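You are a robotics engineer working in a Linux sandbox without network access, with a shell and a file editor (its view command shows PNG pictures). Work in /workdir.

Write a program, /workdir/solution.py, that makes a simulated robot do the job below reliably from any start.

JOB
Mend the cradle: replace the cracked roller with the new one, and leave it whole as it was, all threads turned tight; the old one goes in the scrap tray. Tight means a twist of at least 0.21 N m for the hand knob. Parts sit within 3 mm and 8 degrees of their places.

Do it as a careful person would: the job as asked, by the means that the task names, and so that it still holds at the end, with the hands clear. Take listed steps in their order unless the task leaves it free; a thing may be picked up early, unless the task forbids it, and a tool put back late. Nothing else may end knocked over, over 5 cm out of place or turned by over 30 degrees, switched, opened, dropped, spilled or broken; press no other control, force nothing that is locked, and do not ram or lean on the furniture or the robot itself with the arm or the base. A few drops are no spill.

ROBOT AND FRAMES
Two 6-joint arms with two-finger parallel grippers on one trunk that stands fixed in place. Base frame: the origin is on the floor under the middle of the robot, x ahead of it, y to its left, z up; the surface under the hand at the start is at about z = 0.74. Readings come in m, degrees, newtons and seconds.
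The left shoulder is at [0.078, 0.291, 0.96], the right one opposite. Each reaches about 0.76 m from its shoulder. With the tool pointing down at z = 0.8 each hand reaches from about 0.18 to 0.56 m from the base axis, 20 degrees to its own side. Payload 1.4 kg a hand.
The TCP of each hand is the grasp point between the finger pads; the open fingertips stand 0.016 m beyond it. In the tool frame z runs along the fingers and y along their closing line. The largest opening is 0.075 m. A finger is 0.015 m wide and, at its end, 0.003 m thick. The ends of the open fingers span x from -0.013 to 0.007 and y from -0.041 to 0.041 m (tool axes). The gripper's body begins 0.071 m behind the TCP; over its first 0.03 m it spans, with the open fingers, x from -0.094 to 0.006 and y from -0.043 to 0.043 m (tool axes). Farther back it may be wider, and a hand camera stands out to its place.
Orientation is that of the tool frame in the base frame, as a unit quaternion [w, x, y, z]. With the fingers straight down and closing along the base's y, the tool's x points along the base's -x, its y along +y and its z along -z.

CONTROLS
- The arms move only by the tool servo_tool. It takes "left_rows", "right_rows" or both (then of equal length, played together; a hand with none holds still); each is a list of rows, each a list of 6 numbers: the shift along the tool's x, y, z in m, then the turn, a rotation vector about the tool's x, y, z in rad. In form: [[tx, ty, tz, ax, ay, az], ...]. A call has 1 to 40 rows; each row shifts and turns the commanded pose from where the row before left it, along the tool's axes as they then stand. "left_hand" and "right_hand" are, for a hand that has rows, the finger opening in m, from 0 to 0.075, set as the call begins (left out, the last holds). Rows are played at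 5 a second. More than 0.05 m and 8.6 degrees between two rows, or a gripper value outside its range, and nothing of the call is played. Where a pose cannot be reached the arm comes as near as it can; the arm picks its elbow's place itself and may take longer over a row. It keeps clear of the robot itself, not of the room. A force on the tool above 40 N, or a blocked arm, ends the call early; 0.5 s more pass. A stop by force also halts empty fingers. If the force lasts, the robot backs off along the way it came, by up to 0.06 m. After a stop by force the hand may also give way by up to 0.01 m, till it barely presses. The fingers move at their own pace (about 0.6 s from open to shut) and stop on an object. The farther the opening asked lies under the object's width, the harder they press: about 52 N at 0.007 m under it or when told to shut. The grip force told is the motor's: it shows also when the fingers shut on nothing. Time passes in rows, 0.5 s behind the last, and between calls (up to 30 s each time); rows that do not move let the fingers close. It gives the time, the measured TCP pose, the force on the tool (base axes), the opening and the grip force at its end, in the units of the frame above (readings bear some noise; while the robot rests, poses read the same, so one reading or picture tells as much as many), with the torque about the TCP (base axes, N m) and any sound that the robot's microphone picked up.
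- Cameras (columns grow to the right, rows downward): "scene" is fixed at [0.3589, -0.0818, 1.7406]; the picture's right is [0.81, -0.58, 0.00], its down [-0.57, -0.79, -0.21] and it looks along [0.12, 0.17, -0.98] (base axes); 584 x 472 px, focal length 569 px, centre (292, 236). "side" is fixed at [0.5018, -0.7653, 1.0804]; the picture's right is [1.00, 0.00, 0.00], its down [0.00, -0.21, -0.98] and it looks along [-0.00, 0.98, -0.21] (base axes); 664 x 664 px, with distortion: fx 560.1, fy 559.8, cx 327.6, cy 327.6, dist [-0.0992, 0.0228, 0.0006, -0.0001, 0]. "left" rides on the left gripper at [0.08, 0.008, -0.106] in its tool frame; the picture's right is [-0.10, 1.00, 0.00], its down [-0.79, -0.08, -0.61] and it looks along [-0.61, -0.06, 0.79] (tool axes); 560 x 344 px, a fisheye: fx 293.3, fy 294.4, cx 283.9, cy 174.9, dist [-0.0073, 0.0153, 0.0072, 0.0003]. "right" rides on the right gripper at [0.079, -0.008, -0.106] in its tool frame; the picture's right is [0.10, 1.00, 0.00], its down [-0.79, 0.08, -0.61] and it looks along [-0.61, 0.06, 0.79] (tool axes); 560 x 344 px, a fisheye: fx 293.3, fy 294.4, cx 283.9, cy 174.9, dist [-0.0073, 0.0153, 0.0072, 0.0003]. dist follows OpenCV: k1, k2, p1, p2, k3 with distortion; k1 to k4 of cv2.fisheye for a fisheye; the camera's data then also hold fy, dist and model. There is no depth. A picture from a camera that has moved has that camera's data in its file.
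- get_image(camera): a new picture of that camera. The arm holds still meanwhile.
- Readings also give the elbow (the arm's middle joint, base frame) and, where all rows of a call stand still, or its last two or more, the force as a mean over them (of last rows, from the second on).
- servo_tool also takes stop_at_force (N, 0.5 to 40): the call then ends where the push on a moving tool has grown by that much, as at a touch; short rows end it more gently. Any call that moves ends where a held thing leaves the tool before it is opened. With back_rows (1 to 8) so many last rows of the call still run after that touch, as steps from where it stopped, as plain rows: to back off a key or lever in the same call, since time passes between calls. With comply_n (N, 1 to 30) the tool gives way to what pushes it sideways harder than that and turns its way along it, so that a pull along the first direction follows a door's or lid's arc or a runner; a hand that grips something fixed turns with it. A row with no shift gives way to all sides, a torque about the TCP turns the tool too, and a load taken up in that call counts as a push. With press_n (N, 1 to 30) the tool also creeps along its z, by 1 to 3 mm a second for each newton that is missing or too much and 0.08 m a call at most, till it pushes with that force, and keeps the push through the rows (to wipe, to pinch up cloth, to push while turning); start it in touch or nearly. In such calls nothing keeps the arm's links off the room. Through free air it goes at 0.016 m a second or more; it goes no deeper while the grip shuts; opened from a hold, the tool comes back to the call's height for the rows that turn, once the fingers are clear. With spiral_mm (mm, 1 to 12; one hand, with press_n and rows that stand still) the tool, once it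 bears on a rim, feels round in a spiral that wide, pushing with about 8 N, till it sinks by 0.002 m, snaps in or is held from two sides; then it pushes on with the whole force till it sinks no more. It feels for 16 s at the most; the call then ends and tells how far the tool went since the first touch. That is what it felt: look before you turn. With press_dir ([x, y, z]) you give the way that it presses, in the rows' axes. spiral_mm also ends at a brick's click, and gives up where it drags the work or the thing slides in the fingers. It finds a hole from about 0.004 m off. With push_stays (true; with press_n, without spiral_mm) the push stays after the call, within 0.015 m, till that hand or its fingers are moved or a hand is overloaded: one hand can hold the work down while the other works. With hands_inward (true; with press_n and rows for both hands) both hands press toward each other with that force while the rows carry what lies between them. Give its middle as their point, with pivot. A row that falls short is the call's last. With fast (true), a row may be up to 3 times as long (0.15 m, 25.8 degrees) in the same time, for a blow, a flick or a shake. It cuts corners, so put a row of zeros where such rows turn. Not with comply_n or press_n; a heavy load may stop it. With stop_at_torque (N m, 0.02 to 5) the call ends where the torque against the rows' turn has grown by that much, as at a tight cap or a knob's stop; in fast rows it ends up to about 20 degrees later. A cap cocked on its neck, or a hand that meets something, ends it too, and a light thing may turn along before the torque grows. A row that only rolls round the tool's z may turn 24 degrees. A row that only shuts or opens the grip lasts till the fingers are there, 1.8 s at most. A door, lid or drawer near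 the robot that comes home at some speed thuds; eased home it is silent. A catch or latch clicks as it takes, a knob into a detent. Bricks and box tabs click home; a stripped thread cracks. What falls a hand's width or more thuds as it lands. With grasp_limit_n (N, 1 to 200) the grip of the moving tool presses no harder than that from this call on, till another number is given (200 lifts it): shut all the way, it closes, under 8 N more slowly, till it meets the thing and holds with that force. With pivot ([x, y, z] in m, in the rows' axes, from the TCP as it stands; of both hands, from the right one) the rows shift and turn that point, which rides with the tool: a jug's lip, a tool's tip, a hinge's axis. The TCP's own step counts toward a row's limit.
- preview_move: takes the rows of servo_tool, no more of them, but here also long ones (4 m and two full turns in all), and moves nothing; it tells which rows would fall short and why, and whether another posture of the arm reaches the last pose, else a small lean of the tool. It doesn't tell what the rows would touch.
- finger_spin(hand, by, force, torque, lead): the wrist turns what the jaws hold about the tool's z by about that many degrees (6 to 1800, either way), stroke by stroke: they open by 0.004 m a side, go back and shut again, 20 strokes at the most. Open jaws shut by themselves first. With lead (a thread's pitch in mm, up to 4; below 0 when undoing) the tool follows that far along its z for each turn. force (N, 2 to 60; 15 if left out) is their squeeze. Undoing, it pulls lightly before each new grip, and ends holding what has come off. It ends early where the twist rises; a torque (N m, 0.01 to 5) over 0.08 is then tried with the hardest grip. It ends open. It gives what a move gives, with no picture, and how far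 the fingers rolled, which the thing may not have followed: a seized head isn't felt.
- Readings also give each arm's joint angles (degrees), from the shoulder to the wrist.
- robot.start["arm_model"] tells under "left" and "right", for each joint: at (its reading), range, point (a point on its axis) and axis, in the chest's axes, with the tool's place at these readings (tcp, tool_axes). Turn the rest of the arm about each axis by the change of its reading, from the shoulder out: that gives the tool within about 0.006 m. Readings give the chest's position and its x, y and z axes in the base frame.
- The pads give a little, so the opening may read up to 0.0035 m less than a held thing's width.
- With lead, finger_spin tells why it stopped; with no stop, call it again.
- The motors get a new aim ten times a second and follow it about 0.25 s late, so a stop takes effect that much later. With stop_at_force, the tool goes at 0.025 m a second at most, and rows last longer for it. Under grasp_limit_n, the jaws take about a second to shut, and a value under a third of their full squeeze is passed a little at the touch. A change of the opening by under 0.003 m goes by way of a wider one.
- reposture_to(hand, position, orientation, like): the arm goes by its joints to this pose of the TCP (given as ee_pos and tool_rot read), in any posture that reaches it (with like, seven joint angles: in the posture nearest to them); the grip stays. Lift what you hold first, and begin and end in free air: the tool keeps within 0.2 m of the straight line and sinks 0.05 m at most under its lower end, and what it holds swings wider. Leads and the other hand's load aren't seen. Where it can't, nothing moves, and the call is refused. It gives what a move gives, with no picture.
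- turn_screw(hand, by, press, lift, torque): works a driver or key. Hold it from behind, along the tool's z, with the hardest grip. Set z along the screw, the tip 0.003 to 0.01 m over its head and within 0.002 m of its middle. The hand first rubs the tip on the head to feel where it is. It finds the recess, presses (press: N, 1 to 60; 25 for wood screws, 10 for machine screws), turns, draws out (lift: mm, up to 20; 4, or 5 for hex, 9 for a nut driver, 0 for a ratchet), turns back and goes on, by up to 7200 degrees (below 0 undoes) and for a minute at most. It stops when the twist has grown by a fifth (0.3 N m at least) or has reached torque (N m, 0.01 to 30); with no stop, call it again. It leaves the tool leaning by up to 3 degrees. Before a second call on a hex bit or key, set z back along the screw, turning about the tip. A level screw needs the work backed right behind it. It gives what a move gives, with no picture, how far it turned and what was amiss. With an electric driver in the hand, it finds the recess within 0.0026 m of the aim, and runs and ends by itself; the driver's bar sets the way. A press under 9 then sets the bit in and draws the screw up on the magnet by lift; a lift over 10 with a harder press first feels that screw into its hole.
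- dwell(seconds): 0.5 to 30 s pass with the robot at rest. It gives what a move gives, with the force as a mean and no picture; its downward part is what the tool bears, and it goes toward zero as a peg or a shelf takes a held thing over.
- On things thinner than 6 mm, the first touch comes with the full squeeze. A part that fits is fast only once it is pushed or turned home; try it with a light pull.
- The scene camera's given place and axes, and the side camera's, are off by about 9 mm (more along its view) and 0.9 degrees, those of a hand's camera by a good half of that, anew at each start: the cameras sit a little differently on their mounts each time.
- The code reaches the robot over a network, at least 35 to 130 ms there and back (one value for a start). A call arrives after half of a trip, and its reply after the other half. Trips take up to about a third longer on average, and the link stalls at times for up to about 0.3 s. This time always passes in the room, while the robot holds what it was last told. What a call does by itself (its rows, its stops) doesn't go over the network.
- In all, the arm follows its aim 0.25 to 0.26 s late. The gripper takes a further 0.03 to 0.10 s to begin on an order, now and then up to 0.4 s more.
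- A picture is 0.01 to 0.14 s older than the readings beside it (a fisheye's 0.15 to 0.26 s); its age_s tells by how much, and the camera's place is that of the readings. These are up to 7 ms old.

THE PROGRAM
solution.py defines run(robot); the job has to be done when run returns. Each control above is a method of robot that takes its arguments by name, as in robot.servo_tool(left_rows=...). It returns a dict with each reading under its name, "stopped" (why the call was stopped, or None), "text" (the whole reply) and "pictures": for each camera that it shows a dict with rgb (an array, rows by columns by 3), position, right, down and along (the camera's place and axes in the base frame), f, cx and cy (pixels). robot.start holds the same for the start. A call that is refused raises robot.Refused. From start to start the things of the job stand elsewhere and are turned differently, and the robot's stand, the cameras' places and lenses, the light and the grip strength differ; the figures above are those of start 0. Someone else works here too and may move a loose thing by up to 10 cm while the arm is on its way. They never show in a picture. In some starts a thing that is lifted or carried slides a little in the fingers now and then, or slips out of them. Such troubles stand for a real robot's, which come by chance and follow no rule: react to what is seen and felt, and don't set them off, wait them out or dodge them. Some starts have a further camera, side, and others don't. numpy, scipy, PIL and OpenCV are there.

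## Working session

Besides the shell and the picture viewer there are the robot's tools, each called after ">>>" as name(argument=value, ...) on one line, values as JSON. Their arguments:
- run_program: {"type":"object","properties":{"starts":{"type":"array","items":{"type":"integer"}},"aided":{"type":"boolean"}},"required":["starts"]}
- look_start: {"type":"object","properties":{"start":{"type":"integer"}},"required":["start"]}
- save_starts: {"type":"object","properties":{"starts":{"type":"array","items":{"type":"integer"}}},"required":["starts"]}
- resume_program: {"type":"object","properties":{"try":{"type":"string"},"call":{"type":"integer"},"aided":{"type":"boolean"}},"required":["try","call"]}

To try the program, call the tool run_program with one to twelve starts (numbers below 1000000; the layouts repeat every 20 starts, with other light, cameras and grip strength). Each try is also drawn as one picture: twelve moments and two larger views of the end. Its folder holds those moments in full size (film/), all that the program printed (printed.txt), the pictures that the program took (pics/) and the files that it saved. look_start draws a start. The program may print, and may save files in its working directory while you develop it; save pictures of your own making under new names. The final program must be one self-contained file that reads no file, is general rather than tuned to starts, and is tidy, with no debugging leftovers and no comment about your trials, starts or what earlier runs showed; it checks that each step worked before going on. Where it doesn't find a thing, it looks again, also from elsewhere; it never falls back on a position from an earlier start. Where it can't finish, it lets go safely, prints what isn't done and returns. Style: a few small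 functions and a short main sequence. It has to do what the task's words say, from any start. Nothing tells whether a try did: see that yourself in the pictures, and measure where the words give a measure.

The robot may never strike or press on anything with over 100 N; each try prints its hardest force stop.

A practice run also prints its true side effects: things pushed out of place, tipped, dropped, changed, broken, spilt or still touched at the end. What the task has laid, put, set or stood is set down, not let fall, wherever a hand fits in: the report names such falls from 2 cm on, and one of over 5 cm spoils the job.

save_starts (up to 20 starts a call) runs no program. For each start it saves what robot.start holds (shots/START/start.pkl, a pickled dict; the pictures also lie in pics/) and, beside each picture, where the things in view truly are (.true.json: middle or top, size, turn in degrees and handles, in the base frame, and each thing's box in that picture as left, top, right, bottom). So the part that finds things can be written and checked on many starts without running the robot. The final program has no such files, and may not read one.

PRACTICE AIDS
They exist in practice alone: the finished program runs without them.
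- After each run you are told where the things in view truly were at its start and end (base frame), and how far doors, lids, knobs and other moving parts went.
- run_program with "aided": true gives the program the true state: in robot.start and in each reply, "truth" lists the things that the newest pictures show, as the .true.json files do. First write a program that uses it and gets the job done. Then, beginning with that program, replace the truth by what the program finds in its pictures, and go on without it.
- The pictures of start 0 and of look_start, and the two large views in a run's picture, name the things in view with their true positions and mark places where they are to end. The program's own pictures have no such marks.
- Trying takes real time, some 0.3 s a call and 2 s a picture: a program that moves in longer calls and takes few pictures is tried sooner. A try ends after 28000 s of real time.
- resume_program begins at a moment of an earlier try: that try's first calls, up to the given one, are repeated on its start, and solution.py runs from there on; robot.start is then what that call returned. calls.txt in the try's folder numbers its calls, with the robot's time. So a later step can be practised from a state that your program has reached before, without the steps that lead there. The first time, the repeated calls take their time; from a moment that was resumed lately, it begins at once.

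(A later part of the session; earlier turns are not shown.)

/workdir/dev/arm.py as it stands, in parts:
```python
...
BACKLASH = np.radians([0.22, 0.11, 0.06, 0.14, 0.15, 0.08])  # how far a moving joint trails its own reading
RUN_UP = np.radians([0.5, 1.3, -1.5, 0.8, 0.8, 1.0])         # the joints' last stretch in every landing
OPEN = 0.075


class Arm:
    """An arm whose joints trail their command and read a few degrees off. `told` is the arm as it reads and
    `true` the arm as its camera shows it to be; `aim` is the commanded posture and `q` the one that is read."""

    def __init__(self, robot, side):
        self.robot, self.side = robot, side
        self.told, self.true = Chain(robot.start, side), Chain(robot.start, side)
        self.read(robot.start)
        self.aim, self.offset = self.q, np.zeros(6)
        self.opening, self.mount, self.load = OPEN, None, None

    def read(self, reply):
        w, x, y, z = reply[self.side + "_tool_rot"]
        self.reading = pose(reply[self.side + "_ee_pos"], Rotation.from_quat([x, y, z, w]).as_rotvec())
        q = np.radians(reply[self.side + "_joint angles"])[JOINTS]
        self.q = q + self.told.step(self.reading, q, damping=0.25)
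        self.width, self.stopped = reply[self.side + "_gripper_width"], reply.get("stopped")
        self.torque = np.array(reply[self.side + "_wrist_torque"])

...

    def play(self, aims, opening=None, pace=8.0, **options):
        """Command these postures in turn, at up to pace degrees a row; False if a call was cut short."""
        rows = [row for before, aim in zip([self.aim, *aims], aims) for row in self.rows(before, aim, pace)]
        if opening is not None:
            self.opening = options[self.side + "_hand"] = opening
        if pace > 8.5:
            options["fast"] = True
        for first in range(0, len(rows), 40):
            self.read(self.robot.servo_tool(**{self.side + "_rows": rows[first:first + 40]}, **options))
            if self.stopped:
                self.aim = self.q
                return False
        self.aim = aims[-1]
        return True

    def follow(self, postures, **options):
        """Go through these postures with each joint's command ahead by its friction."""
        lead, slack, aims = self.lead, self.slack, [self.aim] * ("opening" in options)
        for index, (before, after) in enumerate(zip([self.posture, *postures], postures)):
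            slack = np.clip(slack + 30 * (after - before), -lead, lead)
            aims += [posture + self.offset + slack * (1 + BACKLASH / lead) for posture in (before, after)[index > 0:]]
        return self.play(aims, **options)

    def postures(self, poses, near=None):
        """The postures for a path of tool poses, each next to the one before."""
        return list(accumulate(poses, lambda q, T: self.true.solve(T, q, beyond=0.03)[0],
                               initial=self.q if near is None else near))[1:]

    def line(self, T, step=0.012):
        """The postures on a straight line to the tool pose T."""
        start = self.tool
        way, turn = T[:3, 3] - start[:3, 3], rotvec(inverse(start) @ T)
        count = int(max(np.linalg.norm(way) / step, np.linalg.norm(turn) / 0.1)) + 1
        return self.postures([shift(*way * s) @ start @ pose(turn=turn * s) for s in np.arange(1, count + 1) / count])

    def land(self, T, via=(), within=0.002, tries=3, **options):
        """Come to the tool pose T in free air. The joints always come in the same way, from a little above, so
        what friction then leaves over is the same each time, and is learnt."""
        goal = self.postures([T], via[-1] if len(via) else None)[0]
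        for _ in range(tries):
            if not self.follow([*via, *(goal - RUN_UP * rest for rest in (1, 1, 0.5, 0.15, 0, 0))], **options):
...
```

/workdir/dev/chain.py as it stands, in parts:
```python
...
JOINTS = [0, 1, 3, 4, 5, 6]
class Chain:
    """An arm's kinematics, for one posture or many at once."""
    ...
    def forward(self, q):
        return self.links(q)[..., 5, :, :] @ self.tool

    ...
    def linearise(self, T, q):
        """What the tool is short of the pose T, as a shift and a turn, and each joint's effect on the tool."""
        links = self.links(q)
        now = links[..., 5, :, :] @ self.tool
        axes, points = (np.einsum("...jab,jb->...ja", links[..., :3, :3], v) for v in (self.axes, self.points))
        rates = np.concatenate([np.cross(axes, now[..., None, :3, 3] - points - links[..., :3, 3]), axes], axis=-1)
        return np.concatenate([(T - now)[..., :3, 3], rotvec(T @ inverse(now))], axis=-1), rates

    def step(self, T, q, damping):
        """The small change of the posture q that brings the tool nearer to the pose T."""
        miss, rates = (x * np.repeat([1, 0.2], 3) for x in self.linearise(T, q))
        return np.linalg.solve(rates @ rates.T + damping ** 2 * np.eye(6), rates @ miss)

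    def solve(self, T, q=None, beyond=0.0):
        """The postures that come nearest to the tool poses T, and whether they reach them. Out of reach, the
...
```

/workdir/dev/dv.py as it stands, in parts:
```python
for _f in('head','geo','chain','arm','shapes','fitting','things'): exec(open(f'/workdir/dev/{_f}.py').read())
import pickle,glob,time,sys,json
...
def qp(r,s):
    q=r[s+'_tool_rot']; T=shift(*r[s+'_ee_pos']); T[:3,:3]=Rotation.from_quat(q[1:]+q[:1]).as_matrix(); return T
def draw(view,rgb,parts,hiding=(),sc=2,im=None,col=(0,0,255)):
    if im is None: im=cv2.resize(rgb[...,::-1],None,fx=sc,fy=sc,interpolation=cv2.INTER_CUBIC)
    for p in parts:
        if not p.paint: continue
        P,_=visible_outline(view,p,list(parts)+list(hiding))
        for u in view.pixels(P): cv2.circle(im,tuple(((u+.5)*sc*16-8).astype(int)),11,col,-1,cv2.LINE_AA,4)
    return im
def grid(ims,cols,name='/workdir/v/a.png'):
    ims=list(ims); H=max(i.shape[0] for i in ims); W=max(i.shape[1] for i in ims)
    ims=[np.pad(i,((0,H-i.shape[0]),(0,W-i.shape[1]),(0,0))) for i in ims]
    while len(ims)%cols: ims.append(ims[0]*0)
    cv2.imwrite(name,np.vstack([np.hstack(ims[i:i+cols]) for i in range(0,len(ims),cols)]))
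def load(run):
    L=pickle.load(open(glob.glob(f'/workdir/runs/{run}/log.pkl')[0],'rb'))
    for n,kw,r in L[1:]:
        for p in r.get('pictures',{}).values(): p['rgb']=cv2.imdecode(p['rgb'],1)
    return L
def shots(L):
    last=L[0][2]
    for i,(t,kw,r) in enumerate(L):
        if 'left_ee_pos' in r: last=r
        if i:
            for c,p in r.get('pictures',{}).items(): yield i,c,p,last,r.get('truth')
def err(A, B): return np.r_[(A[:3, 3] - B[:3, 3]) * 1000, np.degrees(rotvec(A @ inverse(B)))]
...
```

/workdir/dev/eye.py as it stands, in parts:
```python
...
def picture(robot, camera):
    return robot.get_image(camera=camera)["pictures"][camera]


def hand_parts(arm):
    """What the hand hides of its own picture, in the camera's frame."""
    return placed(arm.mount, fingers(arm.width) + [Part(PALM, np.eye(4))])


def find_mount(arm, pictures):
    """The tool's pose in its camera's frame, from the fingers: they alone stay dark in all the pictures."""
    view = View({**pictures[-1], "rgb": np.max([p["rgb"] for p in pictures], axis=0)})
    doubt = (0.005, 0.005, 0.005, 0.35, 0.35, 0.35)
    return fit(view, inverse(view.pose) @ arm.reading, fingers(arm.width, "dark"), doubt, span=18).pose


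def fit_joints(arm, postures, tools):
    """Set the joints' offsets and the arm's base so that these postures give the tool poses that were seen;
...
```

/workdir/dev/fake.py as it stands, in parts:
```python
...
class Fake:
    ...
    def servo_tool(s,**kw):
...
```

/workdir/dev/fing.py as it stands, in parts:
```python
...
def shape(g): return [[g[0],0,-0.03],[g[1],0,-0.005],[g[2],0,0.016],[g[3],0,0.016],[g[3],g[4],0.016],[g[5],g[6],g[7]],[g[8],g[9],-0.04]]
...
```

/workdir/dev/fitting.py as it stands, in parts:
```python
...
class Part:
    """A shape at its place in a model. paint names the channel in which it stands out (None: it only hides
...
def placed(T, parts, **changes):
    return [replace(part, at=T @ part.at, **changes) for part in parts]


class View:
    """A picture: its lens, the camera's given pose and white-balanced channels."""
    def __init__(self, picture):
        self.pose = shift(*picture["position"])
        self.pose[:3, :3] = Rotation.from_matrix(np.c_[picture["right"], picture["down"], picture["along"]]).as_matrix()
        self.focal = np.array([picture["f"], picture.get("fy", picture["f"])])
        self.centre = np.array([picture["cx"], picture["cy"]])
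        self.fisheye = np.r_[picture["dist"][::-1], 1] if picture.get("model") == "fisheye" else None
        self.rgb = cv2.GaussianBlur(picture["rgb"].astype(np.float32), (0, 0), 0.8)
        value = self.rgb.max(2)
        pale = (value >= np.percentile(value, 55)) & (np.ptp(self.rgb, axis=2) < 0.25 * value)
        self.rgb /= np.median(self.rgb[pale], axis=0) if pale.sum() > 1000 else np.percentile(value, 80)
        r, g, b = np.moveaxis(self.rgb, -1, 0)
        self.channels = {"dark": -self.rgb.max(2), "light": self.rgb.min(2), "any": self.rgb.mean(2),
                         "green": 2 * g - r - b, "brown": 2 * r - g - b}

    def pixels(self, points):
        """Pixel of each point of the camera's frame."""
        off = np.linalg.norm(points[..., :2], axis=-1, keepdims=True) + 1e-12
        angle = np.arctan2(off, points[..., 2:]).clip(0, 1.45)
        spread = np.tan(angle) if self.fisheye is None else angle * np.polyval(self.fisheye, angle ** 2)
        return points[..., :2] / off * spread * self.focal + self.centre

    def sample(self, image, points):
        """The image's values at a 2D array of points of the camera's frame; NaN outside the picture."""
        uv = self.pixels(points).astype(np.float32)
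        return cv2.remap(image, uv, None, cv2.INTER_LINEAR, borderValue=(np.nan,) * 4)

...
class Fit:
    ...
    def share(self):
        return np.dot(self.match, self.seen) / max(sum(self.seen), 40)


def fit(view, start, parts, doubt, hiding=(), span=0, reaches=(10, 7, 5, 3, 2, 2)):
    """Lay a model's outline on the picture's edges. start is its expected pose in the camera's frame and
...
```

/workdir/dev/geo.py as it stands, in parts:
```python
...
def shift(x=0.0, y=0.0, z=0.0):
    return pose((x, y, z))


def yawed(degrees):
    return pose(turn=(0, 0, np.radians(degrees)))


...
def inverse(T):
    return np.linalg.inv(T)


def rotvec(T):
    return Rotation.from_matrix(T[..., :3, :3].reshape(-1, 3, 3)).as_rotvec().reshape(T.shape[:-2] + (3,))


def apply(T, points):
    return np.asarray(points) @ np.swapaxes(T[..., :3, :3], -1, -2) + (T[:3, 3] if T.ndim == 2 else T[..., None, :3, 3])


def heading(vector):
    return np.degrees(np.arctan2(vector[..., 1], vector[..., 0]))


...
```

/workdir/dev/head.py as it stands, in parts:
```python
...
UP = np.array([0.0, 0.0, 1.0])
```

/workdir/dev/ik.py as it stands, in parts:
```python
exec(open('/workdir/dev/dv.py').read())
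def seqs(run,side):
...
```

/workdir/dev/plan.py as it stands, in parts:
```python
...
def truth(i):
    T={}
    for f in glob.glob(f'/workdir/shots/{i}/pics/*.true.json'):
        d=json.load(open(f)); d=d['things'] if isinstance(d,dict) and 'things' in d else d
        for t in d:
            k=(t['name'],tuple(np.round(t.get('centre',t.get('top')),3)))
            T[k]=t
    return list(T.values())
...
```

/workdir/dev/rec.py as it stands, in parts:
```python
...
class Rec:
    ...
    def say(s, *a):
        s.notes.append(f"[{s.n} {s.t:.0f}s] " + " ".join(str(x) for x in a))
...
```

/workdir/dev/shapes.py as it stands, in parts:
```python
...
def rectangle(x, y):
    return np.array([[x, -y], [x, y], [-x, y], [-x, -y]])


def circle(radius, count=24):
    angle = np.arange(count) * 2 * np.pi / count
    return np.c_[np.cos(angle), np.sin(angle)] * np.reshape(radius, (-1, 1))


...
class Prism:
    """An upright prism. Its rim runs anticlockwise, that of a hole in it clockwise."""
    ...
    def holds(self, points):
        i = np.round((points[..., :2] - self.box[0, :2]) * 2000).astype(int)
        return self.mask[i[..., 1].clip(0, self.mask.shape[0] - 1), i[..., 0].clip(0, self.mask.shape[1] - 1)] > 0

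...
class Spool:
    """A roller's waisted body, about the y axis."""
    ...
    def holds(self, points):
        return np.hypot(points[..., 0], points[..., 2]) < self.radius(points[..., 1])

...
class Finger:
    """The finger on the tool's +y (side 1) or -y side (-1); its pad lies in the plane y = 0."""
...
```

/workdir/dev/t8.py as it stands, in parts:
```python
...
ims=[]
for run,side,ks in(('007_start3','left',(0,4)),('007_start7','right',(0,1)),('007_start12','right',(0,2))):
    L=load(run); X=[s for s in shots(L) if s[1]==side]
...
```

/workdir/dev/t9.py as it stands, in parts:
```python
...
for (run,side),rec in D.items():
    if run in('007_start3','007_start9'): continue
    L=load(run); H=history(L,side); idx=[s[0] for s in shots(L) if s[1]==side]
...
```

View /workdir/v/a.png

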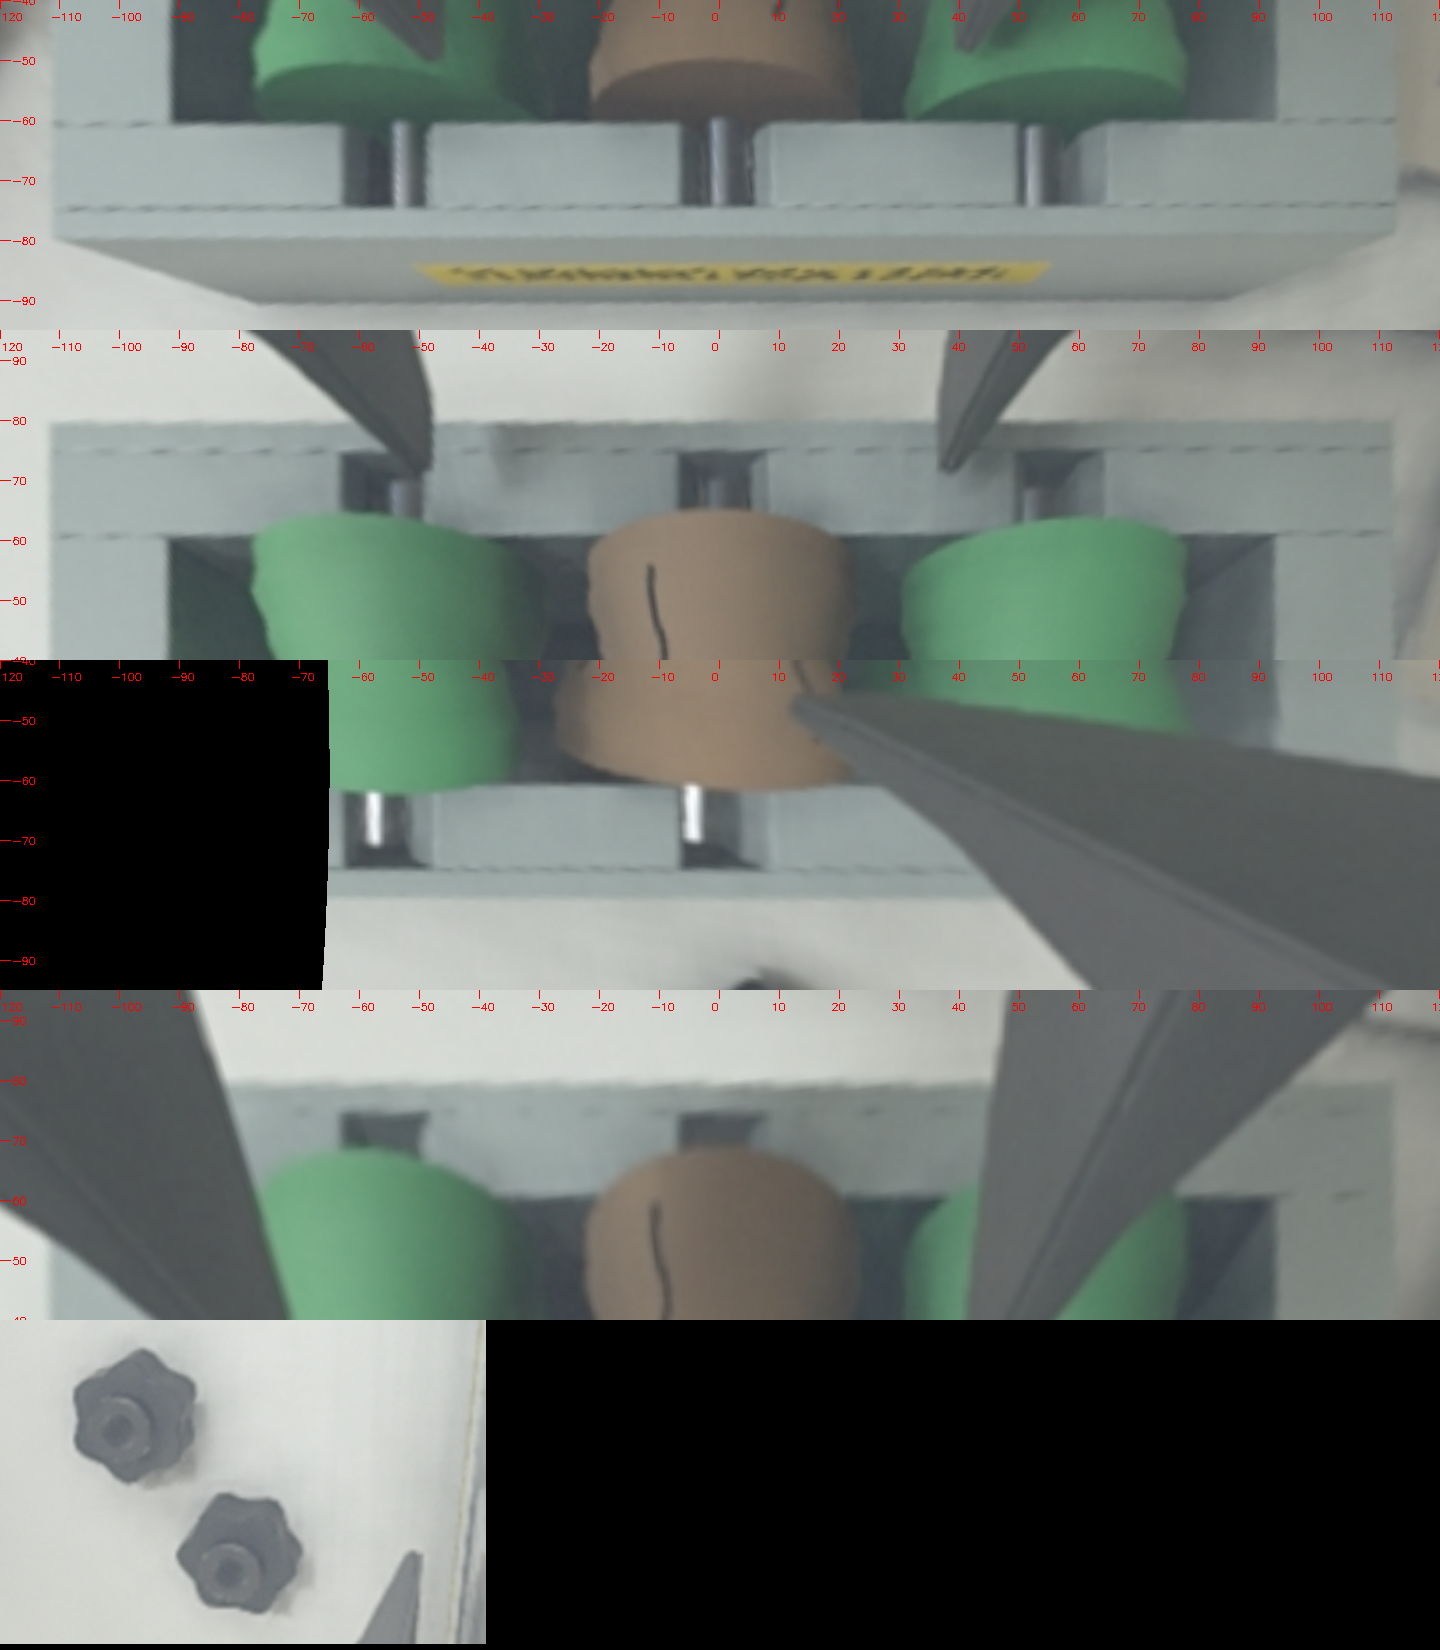

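```bash
cd /workdir/dev; cat > things.py <<'E'

# ------------------------------------------------------------------ the things

TABLE = 0.74
AXLE, RIM, DECK, STUD = 0.0425, 0.052, 0.058, 0.071    # heights in the cradle: rollers, body, frame, studs
SLOTS, STUDS, TABS = (-0.056, 0.0, 0.056), (-0.102, 0.102), (-0.074, 0.074)
PITCH = 0.00125
SPOOL, FINGERS = Spool(), (Finger(1), Finger(-1))
PALM = Prism([rectangle(0.06, 0.045) - [0.05, 0]], -0.09, -0.056)
LOBES = Prism([circle(0.0145 + 0.0013 * np.cos(np.arange(36) * np.pi / 3), 36)], 0.0055, 0.016)
HUB = Prism([circle(0.0075, 12)], 0, 0.0055)
PLATE = Prism([rectangle(0.114, 0.08), rectangle(0.0858, 0.0613)[::-1]], 0, 0.006)
WINDOW = Prism([rectangle(0.0858, 0.0613)[::-1]], 0, 0.006, top_only=True)
TAB = Prism([rectangle(0.018, 0.004)], 0.006, 0.03)
WALLS = Prism([rectangle(0.112, 0.0798), rectangle(0.092, 0.0605)[::-1]], 0, RIM, top_only=True)
TRAY = Prism([rectangle(0.055, 0.095)], 0, 0.035)
CARD = Prism([rectangle(0.21, 0.06) + [0, 0.06]], -0.001, 0.001)


@dataclass(eq=False)
class Thing:
    """A thing's model and its pose `at` in the frame of its holder: the cradle, an arm, or (None) the room."""
    name: str
    parts: list
    at: np.ndarray = None
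    holder: object = None

    @property
    def pose(self):
        return self.at if self.holder is None else self.holder.pose @ self.at

    def pass_to(self, holder):
        self.at, self.holder = self.pose if holder is None else inverse(holder.pose) @ self.pose, holder


def fingers(width, paint=None):
    return [Part(finger, shift(y=finger.side * width / 2), paint, solid=not paint) for finger in FINGERS]


def roller(name, paint, at=None, holder=None):
    return Thing(name, [Part(SPOOL, np.eye(4), paint)], at, holder)


def keeper_frame(cradle):
    parts = [Part(PLATE, np.eye(4), "any")] + [Part(TAB, shift(y=y), "any") for y in TABS]
    return Thing("keeper frame", parts, shift(z=RIM), cradle)


def hand_knob(cradle, x):
    return Thing("hand knob", [Part(LOBES, np.eye(4), "dark"), Part(HUB, np.eye(4), "dark")], shift(x, 0, DECK), cradle)

E
python - <<'E'
s=open('fitting.py').read()
s=s.replace('''        self.channels = {"dark": -self.rgb.max(2), "light": self.rgb.min(2), "any": self.rgb.mean(2),
                         "green": 2 * g - r - b, "brown": 2 * r - g - b}
''','''        self.channels = {"dark": -self.rgb.max(2), "light": self.rgb.min(2), "any": self.rgb.mean(2),
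                         "green": 2 * g - r - b, "brown": 2 * r - g - b, "red": 2 * r - g - b}

    def mask(self, paint):
        """Which pixels have this paint; "any" stands for those on an edge."""
        r, g, b = np.moveaxis(self.rgb / (self.rgb.max(2, keepdims=True) + 0.05), -1, 0)
        if paint == "any":
            return np.hypot(*np.gradient(np.log(cv2.GaussianBlur(self.rgb.mean(2), (0, 0), 0.7) + 0.1))) > 0.016
        return {"green": g - np.maximum(r, b) > 0.15, "red": r - g > 0.42, "dark": self.rgb.max(2) < 0.5,
                "brown": (r - b > 0.17) & (r - g > 0.09) & (r - g < 0.42) & (g > b)}[paint]
''')
open('fitting.py','w').write(s)
E
cat > top.py <<'E'

# ------------------------------------------------------------------ the table from above

CELL, CORNER = 0.004, np.array([0.0, -1.0])
GRID = np.dstack([*(np.mgrid[:260, :450] * CELL + CORNER[:, None, None]), np.zeros((260, 450))])


def cells(points):
    index = np.round((points[..., :2] - CORNER) / CELL).astype(int).clip(0, np.array(GRID.shape[:2]) - 1)
    return index[..., 0], index[..., 1]


def from_above(view, paint, z):
    """A picture's mask laid on the grid at the height z: 1 or 0, and NaN outside the picture."""
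    return view.sample(view.mask(paint).astype(np.float32), apply(inverse(view.pose), GRID + z * UP))


def grown(mask, radius):
    return ndimage.distance_transform_edt(~mask) * CELL <= radius


def covers(part, points):
    """Which of the points lie over or under an upright part."""
    local = apply(inverse(part.at), points) * [1, 1, 0]
    return ((local >= part.shape.box[0]) & (local <= part.shape.box[1]))[..., :2].all(-1) & part.shape.holds(local)


def search(maps, parts, headings, border=0.012):
    """Where a model's parts best fill the patches of their paint, with none of it around them: a score (1 at
    best) and the pose on the table."""
    reach = int(max(abs(apply(p.at, p.shape.box)[:, :2]).max() for p in parts) * 1.2 / CELL) + 6
    patch = np.dstack([*np.mgrid[-reach:reach + 1, -reach:reach + 1] * CELL, np.zeros((2 * reach + 1,) * 2)])
    best = -1, np.eye(4)
    for angle in headings:
        score = 0
        for paint, image in maps.items():
            inside = np.any([covers(p, patch) for p in placed(yawed(angle), parts) if p.paint == paint], axis=0)
            around = grown(inside, border) & ~inside
            score = score + cv2.filter2D(image, -1, inside / inside.sum() - around / around.sum()) / len(maps)
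        index = np.unravel_index(np.argmax(score), score.shape)
        if score[index] > best[0]:
            best = score[index], shift(*GRID[index] + TABLE * UP) @ yawed(angle)
    return best

E
sed -i "s/'fitting','things')/'fitting','things','top')/" dv.py
cat > t11.py <<'E'
exec(open('/workdir/dev/plan.py').read().split("if __name__")[0])
S=pickle.load(open('parked.pkl','rb'))
for i in range(20):
    if i not in S: S[i]=(pickle.load(open(f'/workdir/shots/{i}/start.pkl','rb'))['pictures']['scene'],None)
ims=[]
def e(T,t,per=180): return np.r_[(T[:2,3]-t['centre'][:2])*1000,(heading(T[:,0])-t['yaw']+per/2)%per-per/2].round(0)
for i in range(20):
    t0=time.time(); v=View(S[i][0]); TT=truth(i); g=lambda n:[t for t in TT if t['name']==n]
    M=lambda p,z:np.nan_to_num(from_above(v,p,TABLE+z))
    res=[]
    for k in range(3):
        parts=[Part(SPOOL,shift(x,0,AXLE),'brown' if j==k else 'green') for j,x in enumerate(SLOTS)]
        res.append(search({p:M(p,.05) for p in('green','brown')},parts,range(0,360 if k==0 else 180,5))) if k<2 else None
    sc,W=res[1]; body=covers(Part(Prism([rectangle(.125,.095)],0,1),W),GRID)
    gr=M('green',.026)*~body
    sr,Rr=search({'green':gr},[Part(SPOOL,np.eye(4),'green')],range(0,180,5))
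    rest=(gr>.5)&~grown(covers(Part(SPOOL,Rr),GRID),.02)
    s2,_=search({'green':(gr*rest).astype(np.float32)},[Part(SPOOL,np.eye(4),'green')],range(0,180,5))
    st,Tr=search({'red':M('red',.025)},[Part(TRAY,np.eye(4),'red')],range(0,180,5))
    ed=from_above(v,'any',TABLE); known=grown(body|covers(Part(SPOOL,Rr),GRID),.015)
    rest=ndimage.binary_opening(rest); near=grown(rest,.11)
    cl=~grown(~grown((ed>.5)&near&~known,.025),.025)
    mp=np.where(np.isnan(ed),.5,cl).astype(np.float32)
    cen=GRID[rest].mean(0); h=heading(cen-W[:3,3])-90
    sl,Lf=search({'any':mp},[Part(CARD,np.eye(4),'any')],h+np.arange(-60,61,2),border=.02)
    c=g('roller cradle')[0]; new=[t for t in g('roller') if np.hypot(*(np.array(t['centre'][:2])-c['centre'][:2]))>.1][0]
    print(i,'cradle %.2f/%.2f'%(sc,res[0][0]),e(W,c),'roller %.2f/%.2f'%(sr,s2),e(Rr,new),'tray %.2f'%st,e(Tr,g('scrap tray')[0]),'leaf %.2f'%sl,[e(Lf@shift(y=.095),t,360) for t in g('roller leaflet')],'%.1fs'%(time.time()-t0))
    im=np.nan_to_num(v.sample(S[i][0]['rgb'].astype(np.float32),apply(inverse(v.pose),GRID+TABLE*UP)))[...,::-1].astype(np.uint8).copy()
    im[cl]=im[cl]*.7
    for T,hx,hy in((W,.114,.08),(Rr,.024,.058),(Tr,.055,.095),(Lf@shift(y=.06),.21,.06)):
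        P=np.array(cells(apply(T,np.c_[rectangle(hx,hy),np.zeros(4)]))).T[:,::-1]; cv2.polylines(im,[P.astype(np.int32)],True,(0,0,255),1)
    ims.append(im[::-1,::-1][:240,20:440].copy())
grid(ims,4)
E
python t11.py
```

```text
0 cradle 0.84/0.64 [  9. -10.  -2.] roller 0.83/0.34 [ 11. -11.  -1.] tray 0.78 [ 10. -10.   0.] leaf 0.46 [] 2.2s
1 cradle 0.84/0.63 [-19.  -6.   2.] roller 0.83/0.36 [-14. -11.   2.] tray 0.63 [ -8. -31.  -1.] leaf 0.50 [array([ 33., -69.,   1.])] 2.1s
2 cradle 0.86/0.64 [-7. 10.  1.] roller 0.84/0.35 [-2. 11.  0.] tray 0.76 [-9.  9.  1.] leaf 0.52 [array([ 29., -25.,  -1.])] 2.1s
3 cradle 0.82/0.64 [ 2. -8. -3.] roller 0.83/0.35 [  5. -12.   0.] tray 0.62 [18.  0.  2.] leaf 0.54 [] 2.1s
4 cradle 0.84/0.63 [-7.  5. -2.] roller 0.81/0.35 [-5.  2.  2.] tray 0.62 [ 3. -1. -7.] leaf 0.42 [array([ 44., -68.,   1.])] 2.1s
5 cradle 0.82/0.64 [-9. 11.  2.] roller 0.82/0.40 [ 0. 12.  1.] tray 0.72 [-11.  15.   2.] leaf 0.49 [array([ 28., -37.,   2.])] 2.1s
6 cradle 0.78/0.58 [16. 13.  2.] roller 0.71/0.32 [11. 12.  3.] tray 0.42 [-7. 15. -3.] leaf 0.41 [array([-21., -82., -10.])] 2.1s
7 cradle 0.73/0.54 [-11.   4.   1.] roller 0.86/0.35 [-8.  6.  5.] tray 0.76 [-20. -11.   3.] leaf 0.52 [] 2.1s
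8 cradle 0.81/0.61 [-3.  5. -1.] roller 0.81/0.32 [ 0.  6. -2.] tray 0.74 [ 0.  3. -1.] leaf 0.45 [array([ 34., -74.,   3.])] 2.2s
9 cradle 0.85/0.65 [ -4. -21.  -1.] roller 0.82/0.36 [ -2. -21.  -2.] tray 0.64 [  7. -37.   1.] leaf 0.51 [] 2.1s
10 cradle 0.85/0.64 [13. -6.  0.] roller 0.74/0.36 [13. -4.  0.] tray 0.82 [11. -6.  2.] leaf 0.53 [array([ 25., -89.,  -0.])] 2.1s
11 cradle 0.57/0.42 [-5. 11.  1.] roller 0.80/0.36 [0. 5. 2.] tray 0.75 [-3.  8.  3.] leaf 0.45 [array([ 34., -52.,   5.])] 2.1s
12 cradle 0.81/0.62 [ 3.  1. -1.] roller 0.77/0.33 [ 7. -3.  0.] tray 0.68 [ 18. -18.   0.] leaf 0.48 [] 2.2s
13 cradle 0.84/0.62 [17. -2. -2.] roller 0.81/0.42 [15. -5. -1.] tray 0.60 [32. -9. -4.] leaf 0.48 [] 2.2s
14 cradle 0.86/0.64 [18. 22.  0.] roller 0.66/0.34 [24. 12.  0.] tray 0.56 [ 9. 21. -2.] leaf 0.45 [array([ 158., -144.,  -48.])] 2.2s
15 cradle 0.76/0.65 [-22.  13.   0.] roller 0.83/0.38 [-20.  13.   0.] tray 0.25 [17. 41. 31.] leaf 0.56 [array([ 24., -44.,  -2.])] 2.2s
16 cradle 0.86/0.63 [-1.  5.  0.] roller 0.85/0.33 [-6. -1. -3.] tray 0.74 [2. 5. 1.] leaf 0.42 [] 2.2s
17 cradle 0.82/0.62 [ 1.  3. -1.] roller 0.84/0.34 [5. 4. 1.] tray 0.40 [ 43. -16.  74.] leaf 0.51 [] 2.2s
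18 cradle 0.64/0.48 [-4. 16.  3.] roller 0.88/0.43 [-8. 19.  0.] tray 0.33 [-14.   6.   0.] leaf 0.52 [] 2.3s
19 cradle 0.83/0.62 [19. -5.  1.] roller 0.73/0.32 [21. -9.  1.] tray 0.89 [22. -3. -2.] leaf 0.49 [array([ -3., -89.,   2.])] 2.4s
```

View /workdir/v/a.png

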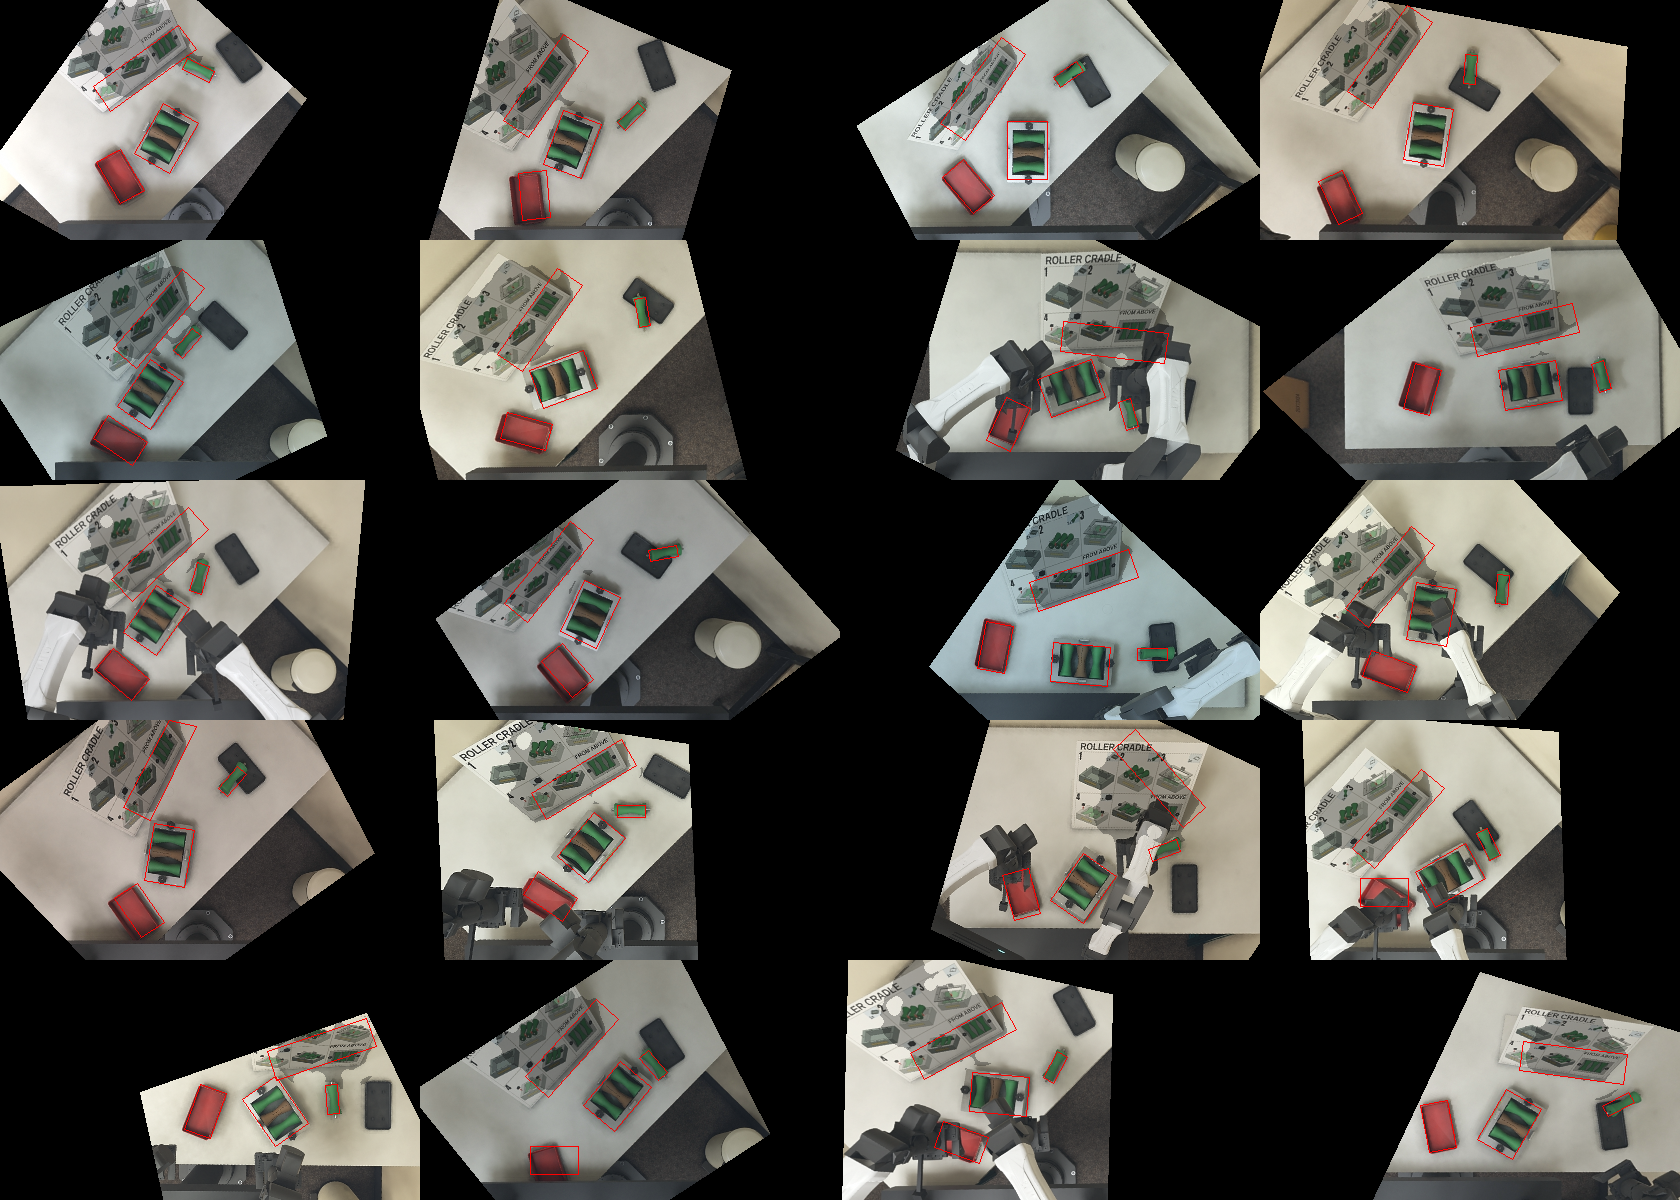

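```bash
cd /workdir/dev; python - <<'E'
s=open('arm.py').read()
s=s.replace('''RUN_UP = np.radians([0.5, 1.3, -1.5, 0.8, 0.8, 1.0])         # the joints' last stretch in every landing
OPEN = 0.075
''','''OPEN = 0.075


class Trouble(Exception):
    """A step did not go as it should."""
''')
s=s.replace("self.opening, self.mount, self.load = OPEN, None, None","self.opening, self.mount, self.parked = OPEN, None, False")
s=s.replace('''    @property
    def tool(self):
''','''    @property
    def pose(self):
''').replace("self.tool","self.pose")
s=s[:s.index("    def play(")]+'''    def play(self, aims, opening=None, pace=8.0, **options):
        """Command these postures in turn, at up to pace degrees a row."""
        rows = [row for before, aim in zip([self.aim, *aims], aims) for row in self.rows(before, aim, pace)]
        if opening is not None:
            self.opening = options[self.side + "_hand"] = opening
        if pace > 8.5:
            options["fast"] = True
        self.aim, self.parked = aims[-1], False
        for first in range(0, len(rows), 40):
            self.read(self.robot.servo_tool(**{self.side + "_rows": rows[first:first + 40]}, **options))
            if self.stopped:
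                self.aim = self.q
                if "stop_at_torque" not in options:
                    raise Trouble(f"the {self.side} arm {self.stopped}")
                return

    def follow(self, postures, **options):
        """Go through these postures with each joint's command ahead by its friction."""
        lead, slack, aims = self.lead, self.slack, [self.aim] * ("opening" in options)
        for index, (before, after) in enumerate(zip([self.posture, *postures], postures)):
            slack = np.clip(slack + 30 * (after - before), -lead, lead)
            aims += [posture + self.offset + slack * (1 + BACKLASH / lead) for posture in (before, after)[index > 0:]]
        self.play(aims, **options)

    def postures(self, poses, near=None):
        """The postures for a path of tool poses, each next to the one before."""
        return list(accumulate(poses, lambda q, T: self.true.solve(T, q, beyond=0.03)[0],
                               initial=self.q if near is None else near))[1:]

    def line(self, T, step=0.012):
        """The postures on a straight line to the tool pose T."""
        start = self.pose
        way, turn = T[:3, 3] - start[:3, 3], rotvec(inverse(start) @ T)
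        count = int(max(np.linalg.norm(way) / step, np.linalg.norm(turn) / 0.1)) + 1
        return self.postures([shift(*way * s) @ start @ pose(turn=turn * s) for s in np.arange(1, count + 1) / count])

    def dip(self, q, depth, turns):
        """The change of the posture q that takes the TCP straight down while joints 1, 4 and 6 turn as given."""
        rates, change = self.true.linearise(np.eye(4), q)[1][:, :3], np.zeros(6)
        change[[0, 3, 5]] = np.radians(turns)
        rest = rates[[1, 2, 4]]
        change[[1, 2, 4]] = np.linalg.solve(rest @ rest.T + 2e-4 * np.eye(3), rest @ (-depth * UP - change @ rates))
        return change

    def land(self, T, via=(), within=0.002, tries=3, **options):
        """Come down to the tool pose T in free air. The joints always come in the same way, so what friction
        then leaves over is the same each time, and is learnt."""
        goal = self.postures([T], via[-1] if len(via) else None)[0]
        run_up = self.dip(goal, 0.006, (0.4, 0.7, 1.0))
        for _ in range(tries):
            self.follow([*via, *(goal - run_up * rest for rest in (1, 1, 0.5, 0.15, 0, 0))], **options)
            self.offset = np.clip(self.offset + 0.6 * self.true.step(T, self.posture, damping=0.02), -0.03, 0.03)
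            say("      land", err(self.pose, T), "q3 %.0f" % np.degrees(self.q[2]))  #D
            if np.linalg.norm((self.pose - T)[:3, 3]) < within:
                return
            via, options = (), {}

    def rise(self, height, step=0.006):
        self.follow(self.line(shift(z=height) @ self.pose, step))

    def relax(self):
        """Stop pushing on what the hand touches."""
        self.play([self.q + self.offset + 0.5 * self.slack])

    def grip(self, opening):
        self.play([self.aim] * 2, opening)

'''
open('arm.py','w').write(s)
s=open('things.py').read()
s=s.replace('TRAY = Prism([rectangle(0.055, 0.095)], 0, 0.035)\nCARD = Prism([rectangle(0.21, 0.06) + [0, 0.06]], -0.001, 0.001)',
'''PIN = Prism([circle(0.004, 8)], RIM, STUD)
TRAY = Prism([rectangle(0.055, 0.095)], 0.012, 0.035)
CARD = Prism([rectangle(0.21, 0.04) + [0, 0.04]], -0.001, 0.001)
TRUNK = Prism([rectangle(0.165, 0.425)], 0.82, 0.9)''')
s=s[:s.index("def roller(")]+'''def roller(name, paint, at=None, holder=None):
    return Thing(name, [Part(SPOOL, np.eye(4), paint, (0.0003, 0.001, 0, 0, 0, 0.2))], at, holder)


def cradle_body():
    return Thing("cradle", [Part(WALLS, np.eye(4), "any")] + [Part(PIN, shift(x)) for x in STUDS])


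def keeper_frame(cradle):
    parts = [Part(PLATE, np.eye(4), "any", (0.0005, 0.0005, 0, 0, 0, 0.3))] + [Part(TAB, shift(y=y)) for y in TABS]
    return Thing("keeper frame", parts, shift(z=RIM), cradle)


def hand_knob(cradle, x):
    parts = [Part(LOBES, np.eye(4), "dark", (0, 0, 0, 0, 0, 20)), Part(HUB, np.eye(4), "dark")]
    return Thing("hand knob", parts, shift(x, 0, DECK), cradle)

'''
open('things.py','w').write(s)
E
cat > t12.py <<'E'
exec(open('/workdir/dev/dv.py').read())
exec(open('/workdir/dev/eye.py').read())
class A: pass
cr=cradle_body(); fr=keeper_frame(cr)
rol=[p for x,c in zip(SLOTS,('green','brown','green')) for p in placed(shift(x,0,AXLE),roller('',c).parts)]
kn=[p for x in STUDS for p in placed(shift(x,0,DECK),hand_knob(cr,x).parts)]
old=rol+[Part(WINDOW, shift(z=0.052), "light", (0.0005, 0.0005, 0, 0, 0, 0.3), False), Part(PLATE, shift(z=0.052))]+placed(fr.at,fr.parts[1:])+kn
new=cr.parts+rol+placed(fr.at,fr.parts)+kn
new2=placed(np.eye(4),cr.parts,paint=None)+rol+placed(fr.at,fr.parts)+kn
ims=[]
for run,side in (('007_start0','left'),('007_start1','right'),('007_start4','left'),('007_start9','left'),('007_start10','right'),('007_start19','right')):
    L=load(run); X=[s for s in shots(L) if s[1]==side]; c=[t for t in L[0][2]['truth'] if t['name']=='roller cradle'][0]; W=shift(*c['centre'][:2],.74)@yawed(c['yaw'])
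    a=A(); a.told=Chain(L[0][2],side); a.true=Chain(L[0][2],side); a.reading=qp(X[-1][3],side); a.width=X[-1][3][side+'_gripper_width']; a.mount=find_mount(a,[s[2] for s in X])
    Q=[a.told.solve(qp(s[3],side),np.radians(s[3][side+'_joint angles'])[JOINTS],beyond=1)[0] for s in X]; V=[View(s[2]) for s in X]; P0=None
    for nm,parts in(('old',old),('new',new),('new2',new2)):
        t=time.time(); F=[fit(v,a.mount@inverse(a.told.forward(q))@W,parts,(.02,.02,.02,5,5,5),hand_parts(a),span=45) for v,q in zip(V,Q)]
        P=np.array([W@inverse(f.pose)@a.mount for f in F]); w=fit_joints(a,Q,P); P0=P if P0 is None else P0
        print(run,nm,np.array([f.share() for f in F]),'%.1f'%w,'rms',(a.true.linearise(P,np.array(Q))[0]*np.repeat([1000,57.3],3)).std(0),'vs old %.2f'%(abs(P-P0)[:,:3,3].max()*1000),'%.1fs'%(time.time()-t))
        if nm=='new': ims.append(draw(V[1],X[1][2]['rgb'],placed(F[1].pose,F[1].parts),hand_parts(a),sc=1))
grid(ims,3)
E
python t12.py
```

```text
007_start0 old [0.93 0.94 0.9  0.91 0.9  0.9  0.96 0.92] 4.7 rms [1.72 0.74 1.68 0.23 0.43 0.22] vs old 0.00 1.1s
007_start0 new [0.6  0.85 0.85 0.58 0.41 0.53 0.81 0.51] 37.4 rms [8.82 7.7  7.79 2.57 3.16 2.4 ] vs old 20.99 1.7s
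007_start0 new2 [0.62 0.87 0.87 0.61 0.45 0.63 0.81 0.49] 36.9 rms [8.92 7.52 7.98 2.51 3.09 2.35] vs old 21.00 1.4s
007_start1 old [0.97 0.85 0.91 0.93 0.91 0.89 0.95 0.95] 3.2 rms [1.09 1.24 0.86 0.32 0.37 0.34] vs old 0.00 1.1s
007_start1 new [0.9  0.81 0.81 0.9  0.88 0.82 0.94 0.87] 4.0 rms [0.96 1.16 0.44 0.28 0.38 0.36] vs old 1.11 1.5s
007_start1 new2 [0.9  0.81 0.81 0.9  0.88 0.83 0.95 0.87] 4.1 rms [0.97 1.17 0.45 0.29 0.38 0.37] vs old 1.13 1.3s
007_start4 old [0.95 0.94 0.91 0.86 0.94 0.93 0.9  0.92] 3.7 rms [0.62 1.21 0.58 0.38 0.17 0.3 ] vs old 0.00 1.1s
007_start4 new [0.75 0.8  0.84 0.88 0.78 0.9  0.82 0.77] 2.9 rms [0.78 1.13 0.66 0.29 0.24 0.29] vs old 1.32 1.5s
007_start4 new2 [0.78 0.8  0.86 0.89 0.81 0.91 0.83 0.81] 2.9 rms [0.82 1.21 0.62 0.26 0.17 0.28] vs old 1.24 1.3s
007_start9 old [0.93 0.98 0.89 0.89 0.93 0.89 0.92 0.91] 3.1 rms [0.5  1.03 0.57 0.2  0.33 0.15] vs old 0.00 1.1s
007_start9 new [0.76 0.84 0.84 0.84 0.91 0.89 0.85 0.75] 5.1 rms [0.87 1.54 0.91 0.2  0.43 0.15] vs old 1.32 1.6s
007_start9 new2 [0.78 0.87 0.86 0.84 0.91 0.88 0.86 0.81] 3.8 rms [0.7  1.31 0.62 0.2  0.35 0.14] vs old 0.78 1.4s
007_start10 old [0.93 0.75 0.98 0.78 0.96 0.87 0.95 0.91] 3.3 rms [0.66 0.96 0.59 0.29 0.41 0.18] vs old 0.00 1.2s
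007_start10 new [0.84 0.74 0.91 0.77 0.84 0.73 0.86 0.87] 3.6 rms [0.66 1.06 0.66 0.27 0.32 0.19] vs old 0.99 1.6s
007_start10 new2 [0.86 0.75 0.91 0.78 0.84 0.78 0.86 0.87] 3.6 rms [0.65 1.07 0.65 0.27 0.33 0.19] vs old 0.98 1.3s
007_start19 old [0.98 0.91 0.95 0.95 0.95 0.94 0.98 0.98] 2.7 rms [0.6  0.74 0.42 0.27 0.33 0.17] vs old 0.00 1.1s
007_start19 new [0.85 0.83 0.82 0.91 0.81 0.86 0.86 0.88] 6.0 rms [0.89 0.78 0.66 0.25 0.54 0.26] vs old 1.99 1.5s
007_start19 new2 [0.87 0.85 0.86 0.91 0.87 0.86 0.86 0.9 ] 3.4 rms [0.66 0.82 0.55 0.23 0.36 0.19] vs old 1.36 1.3s
```

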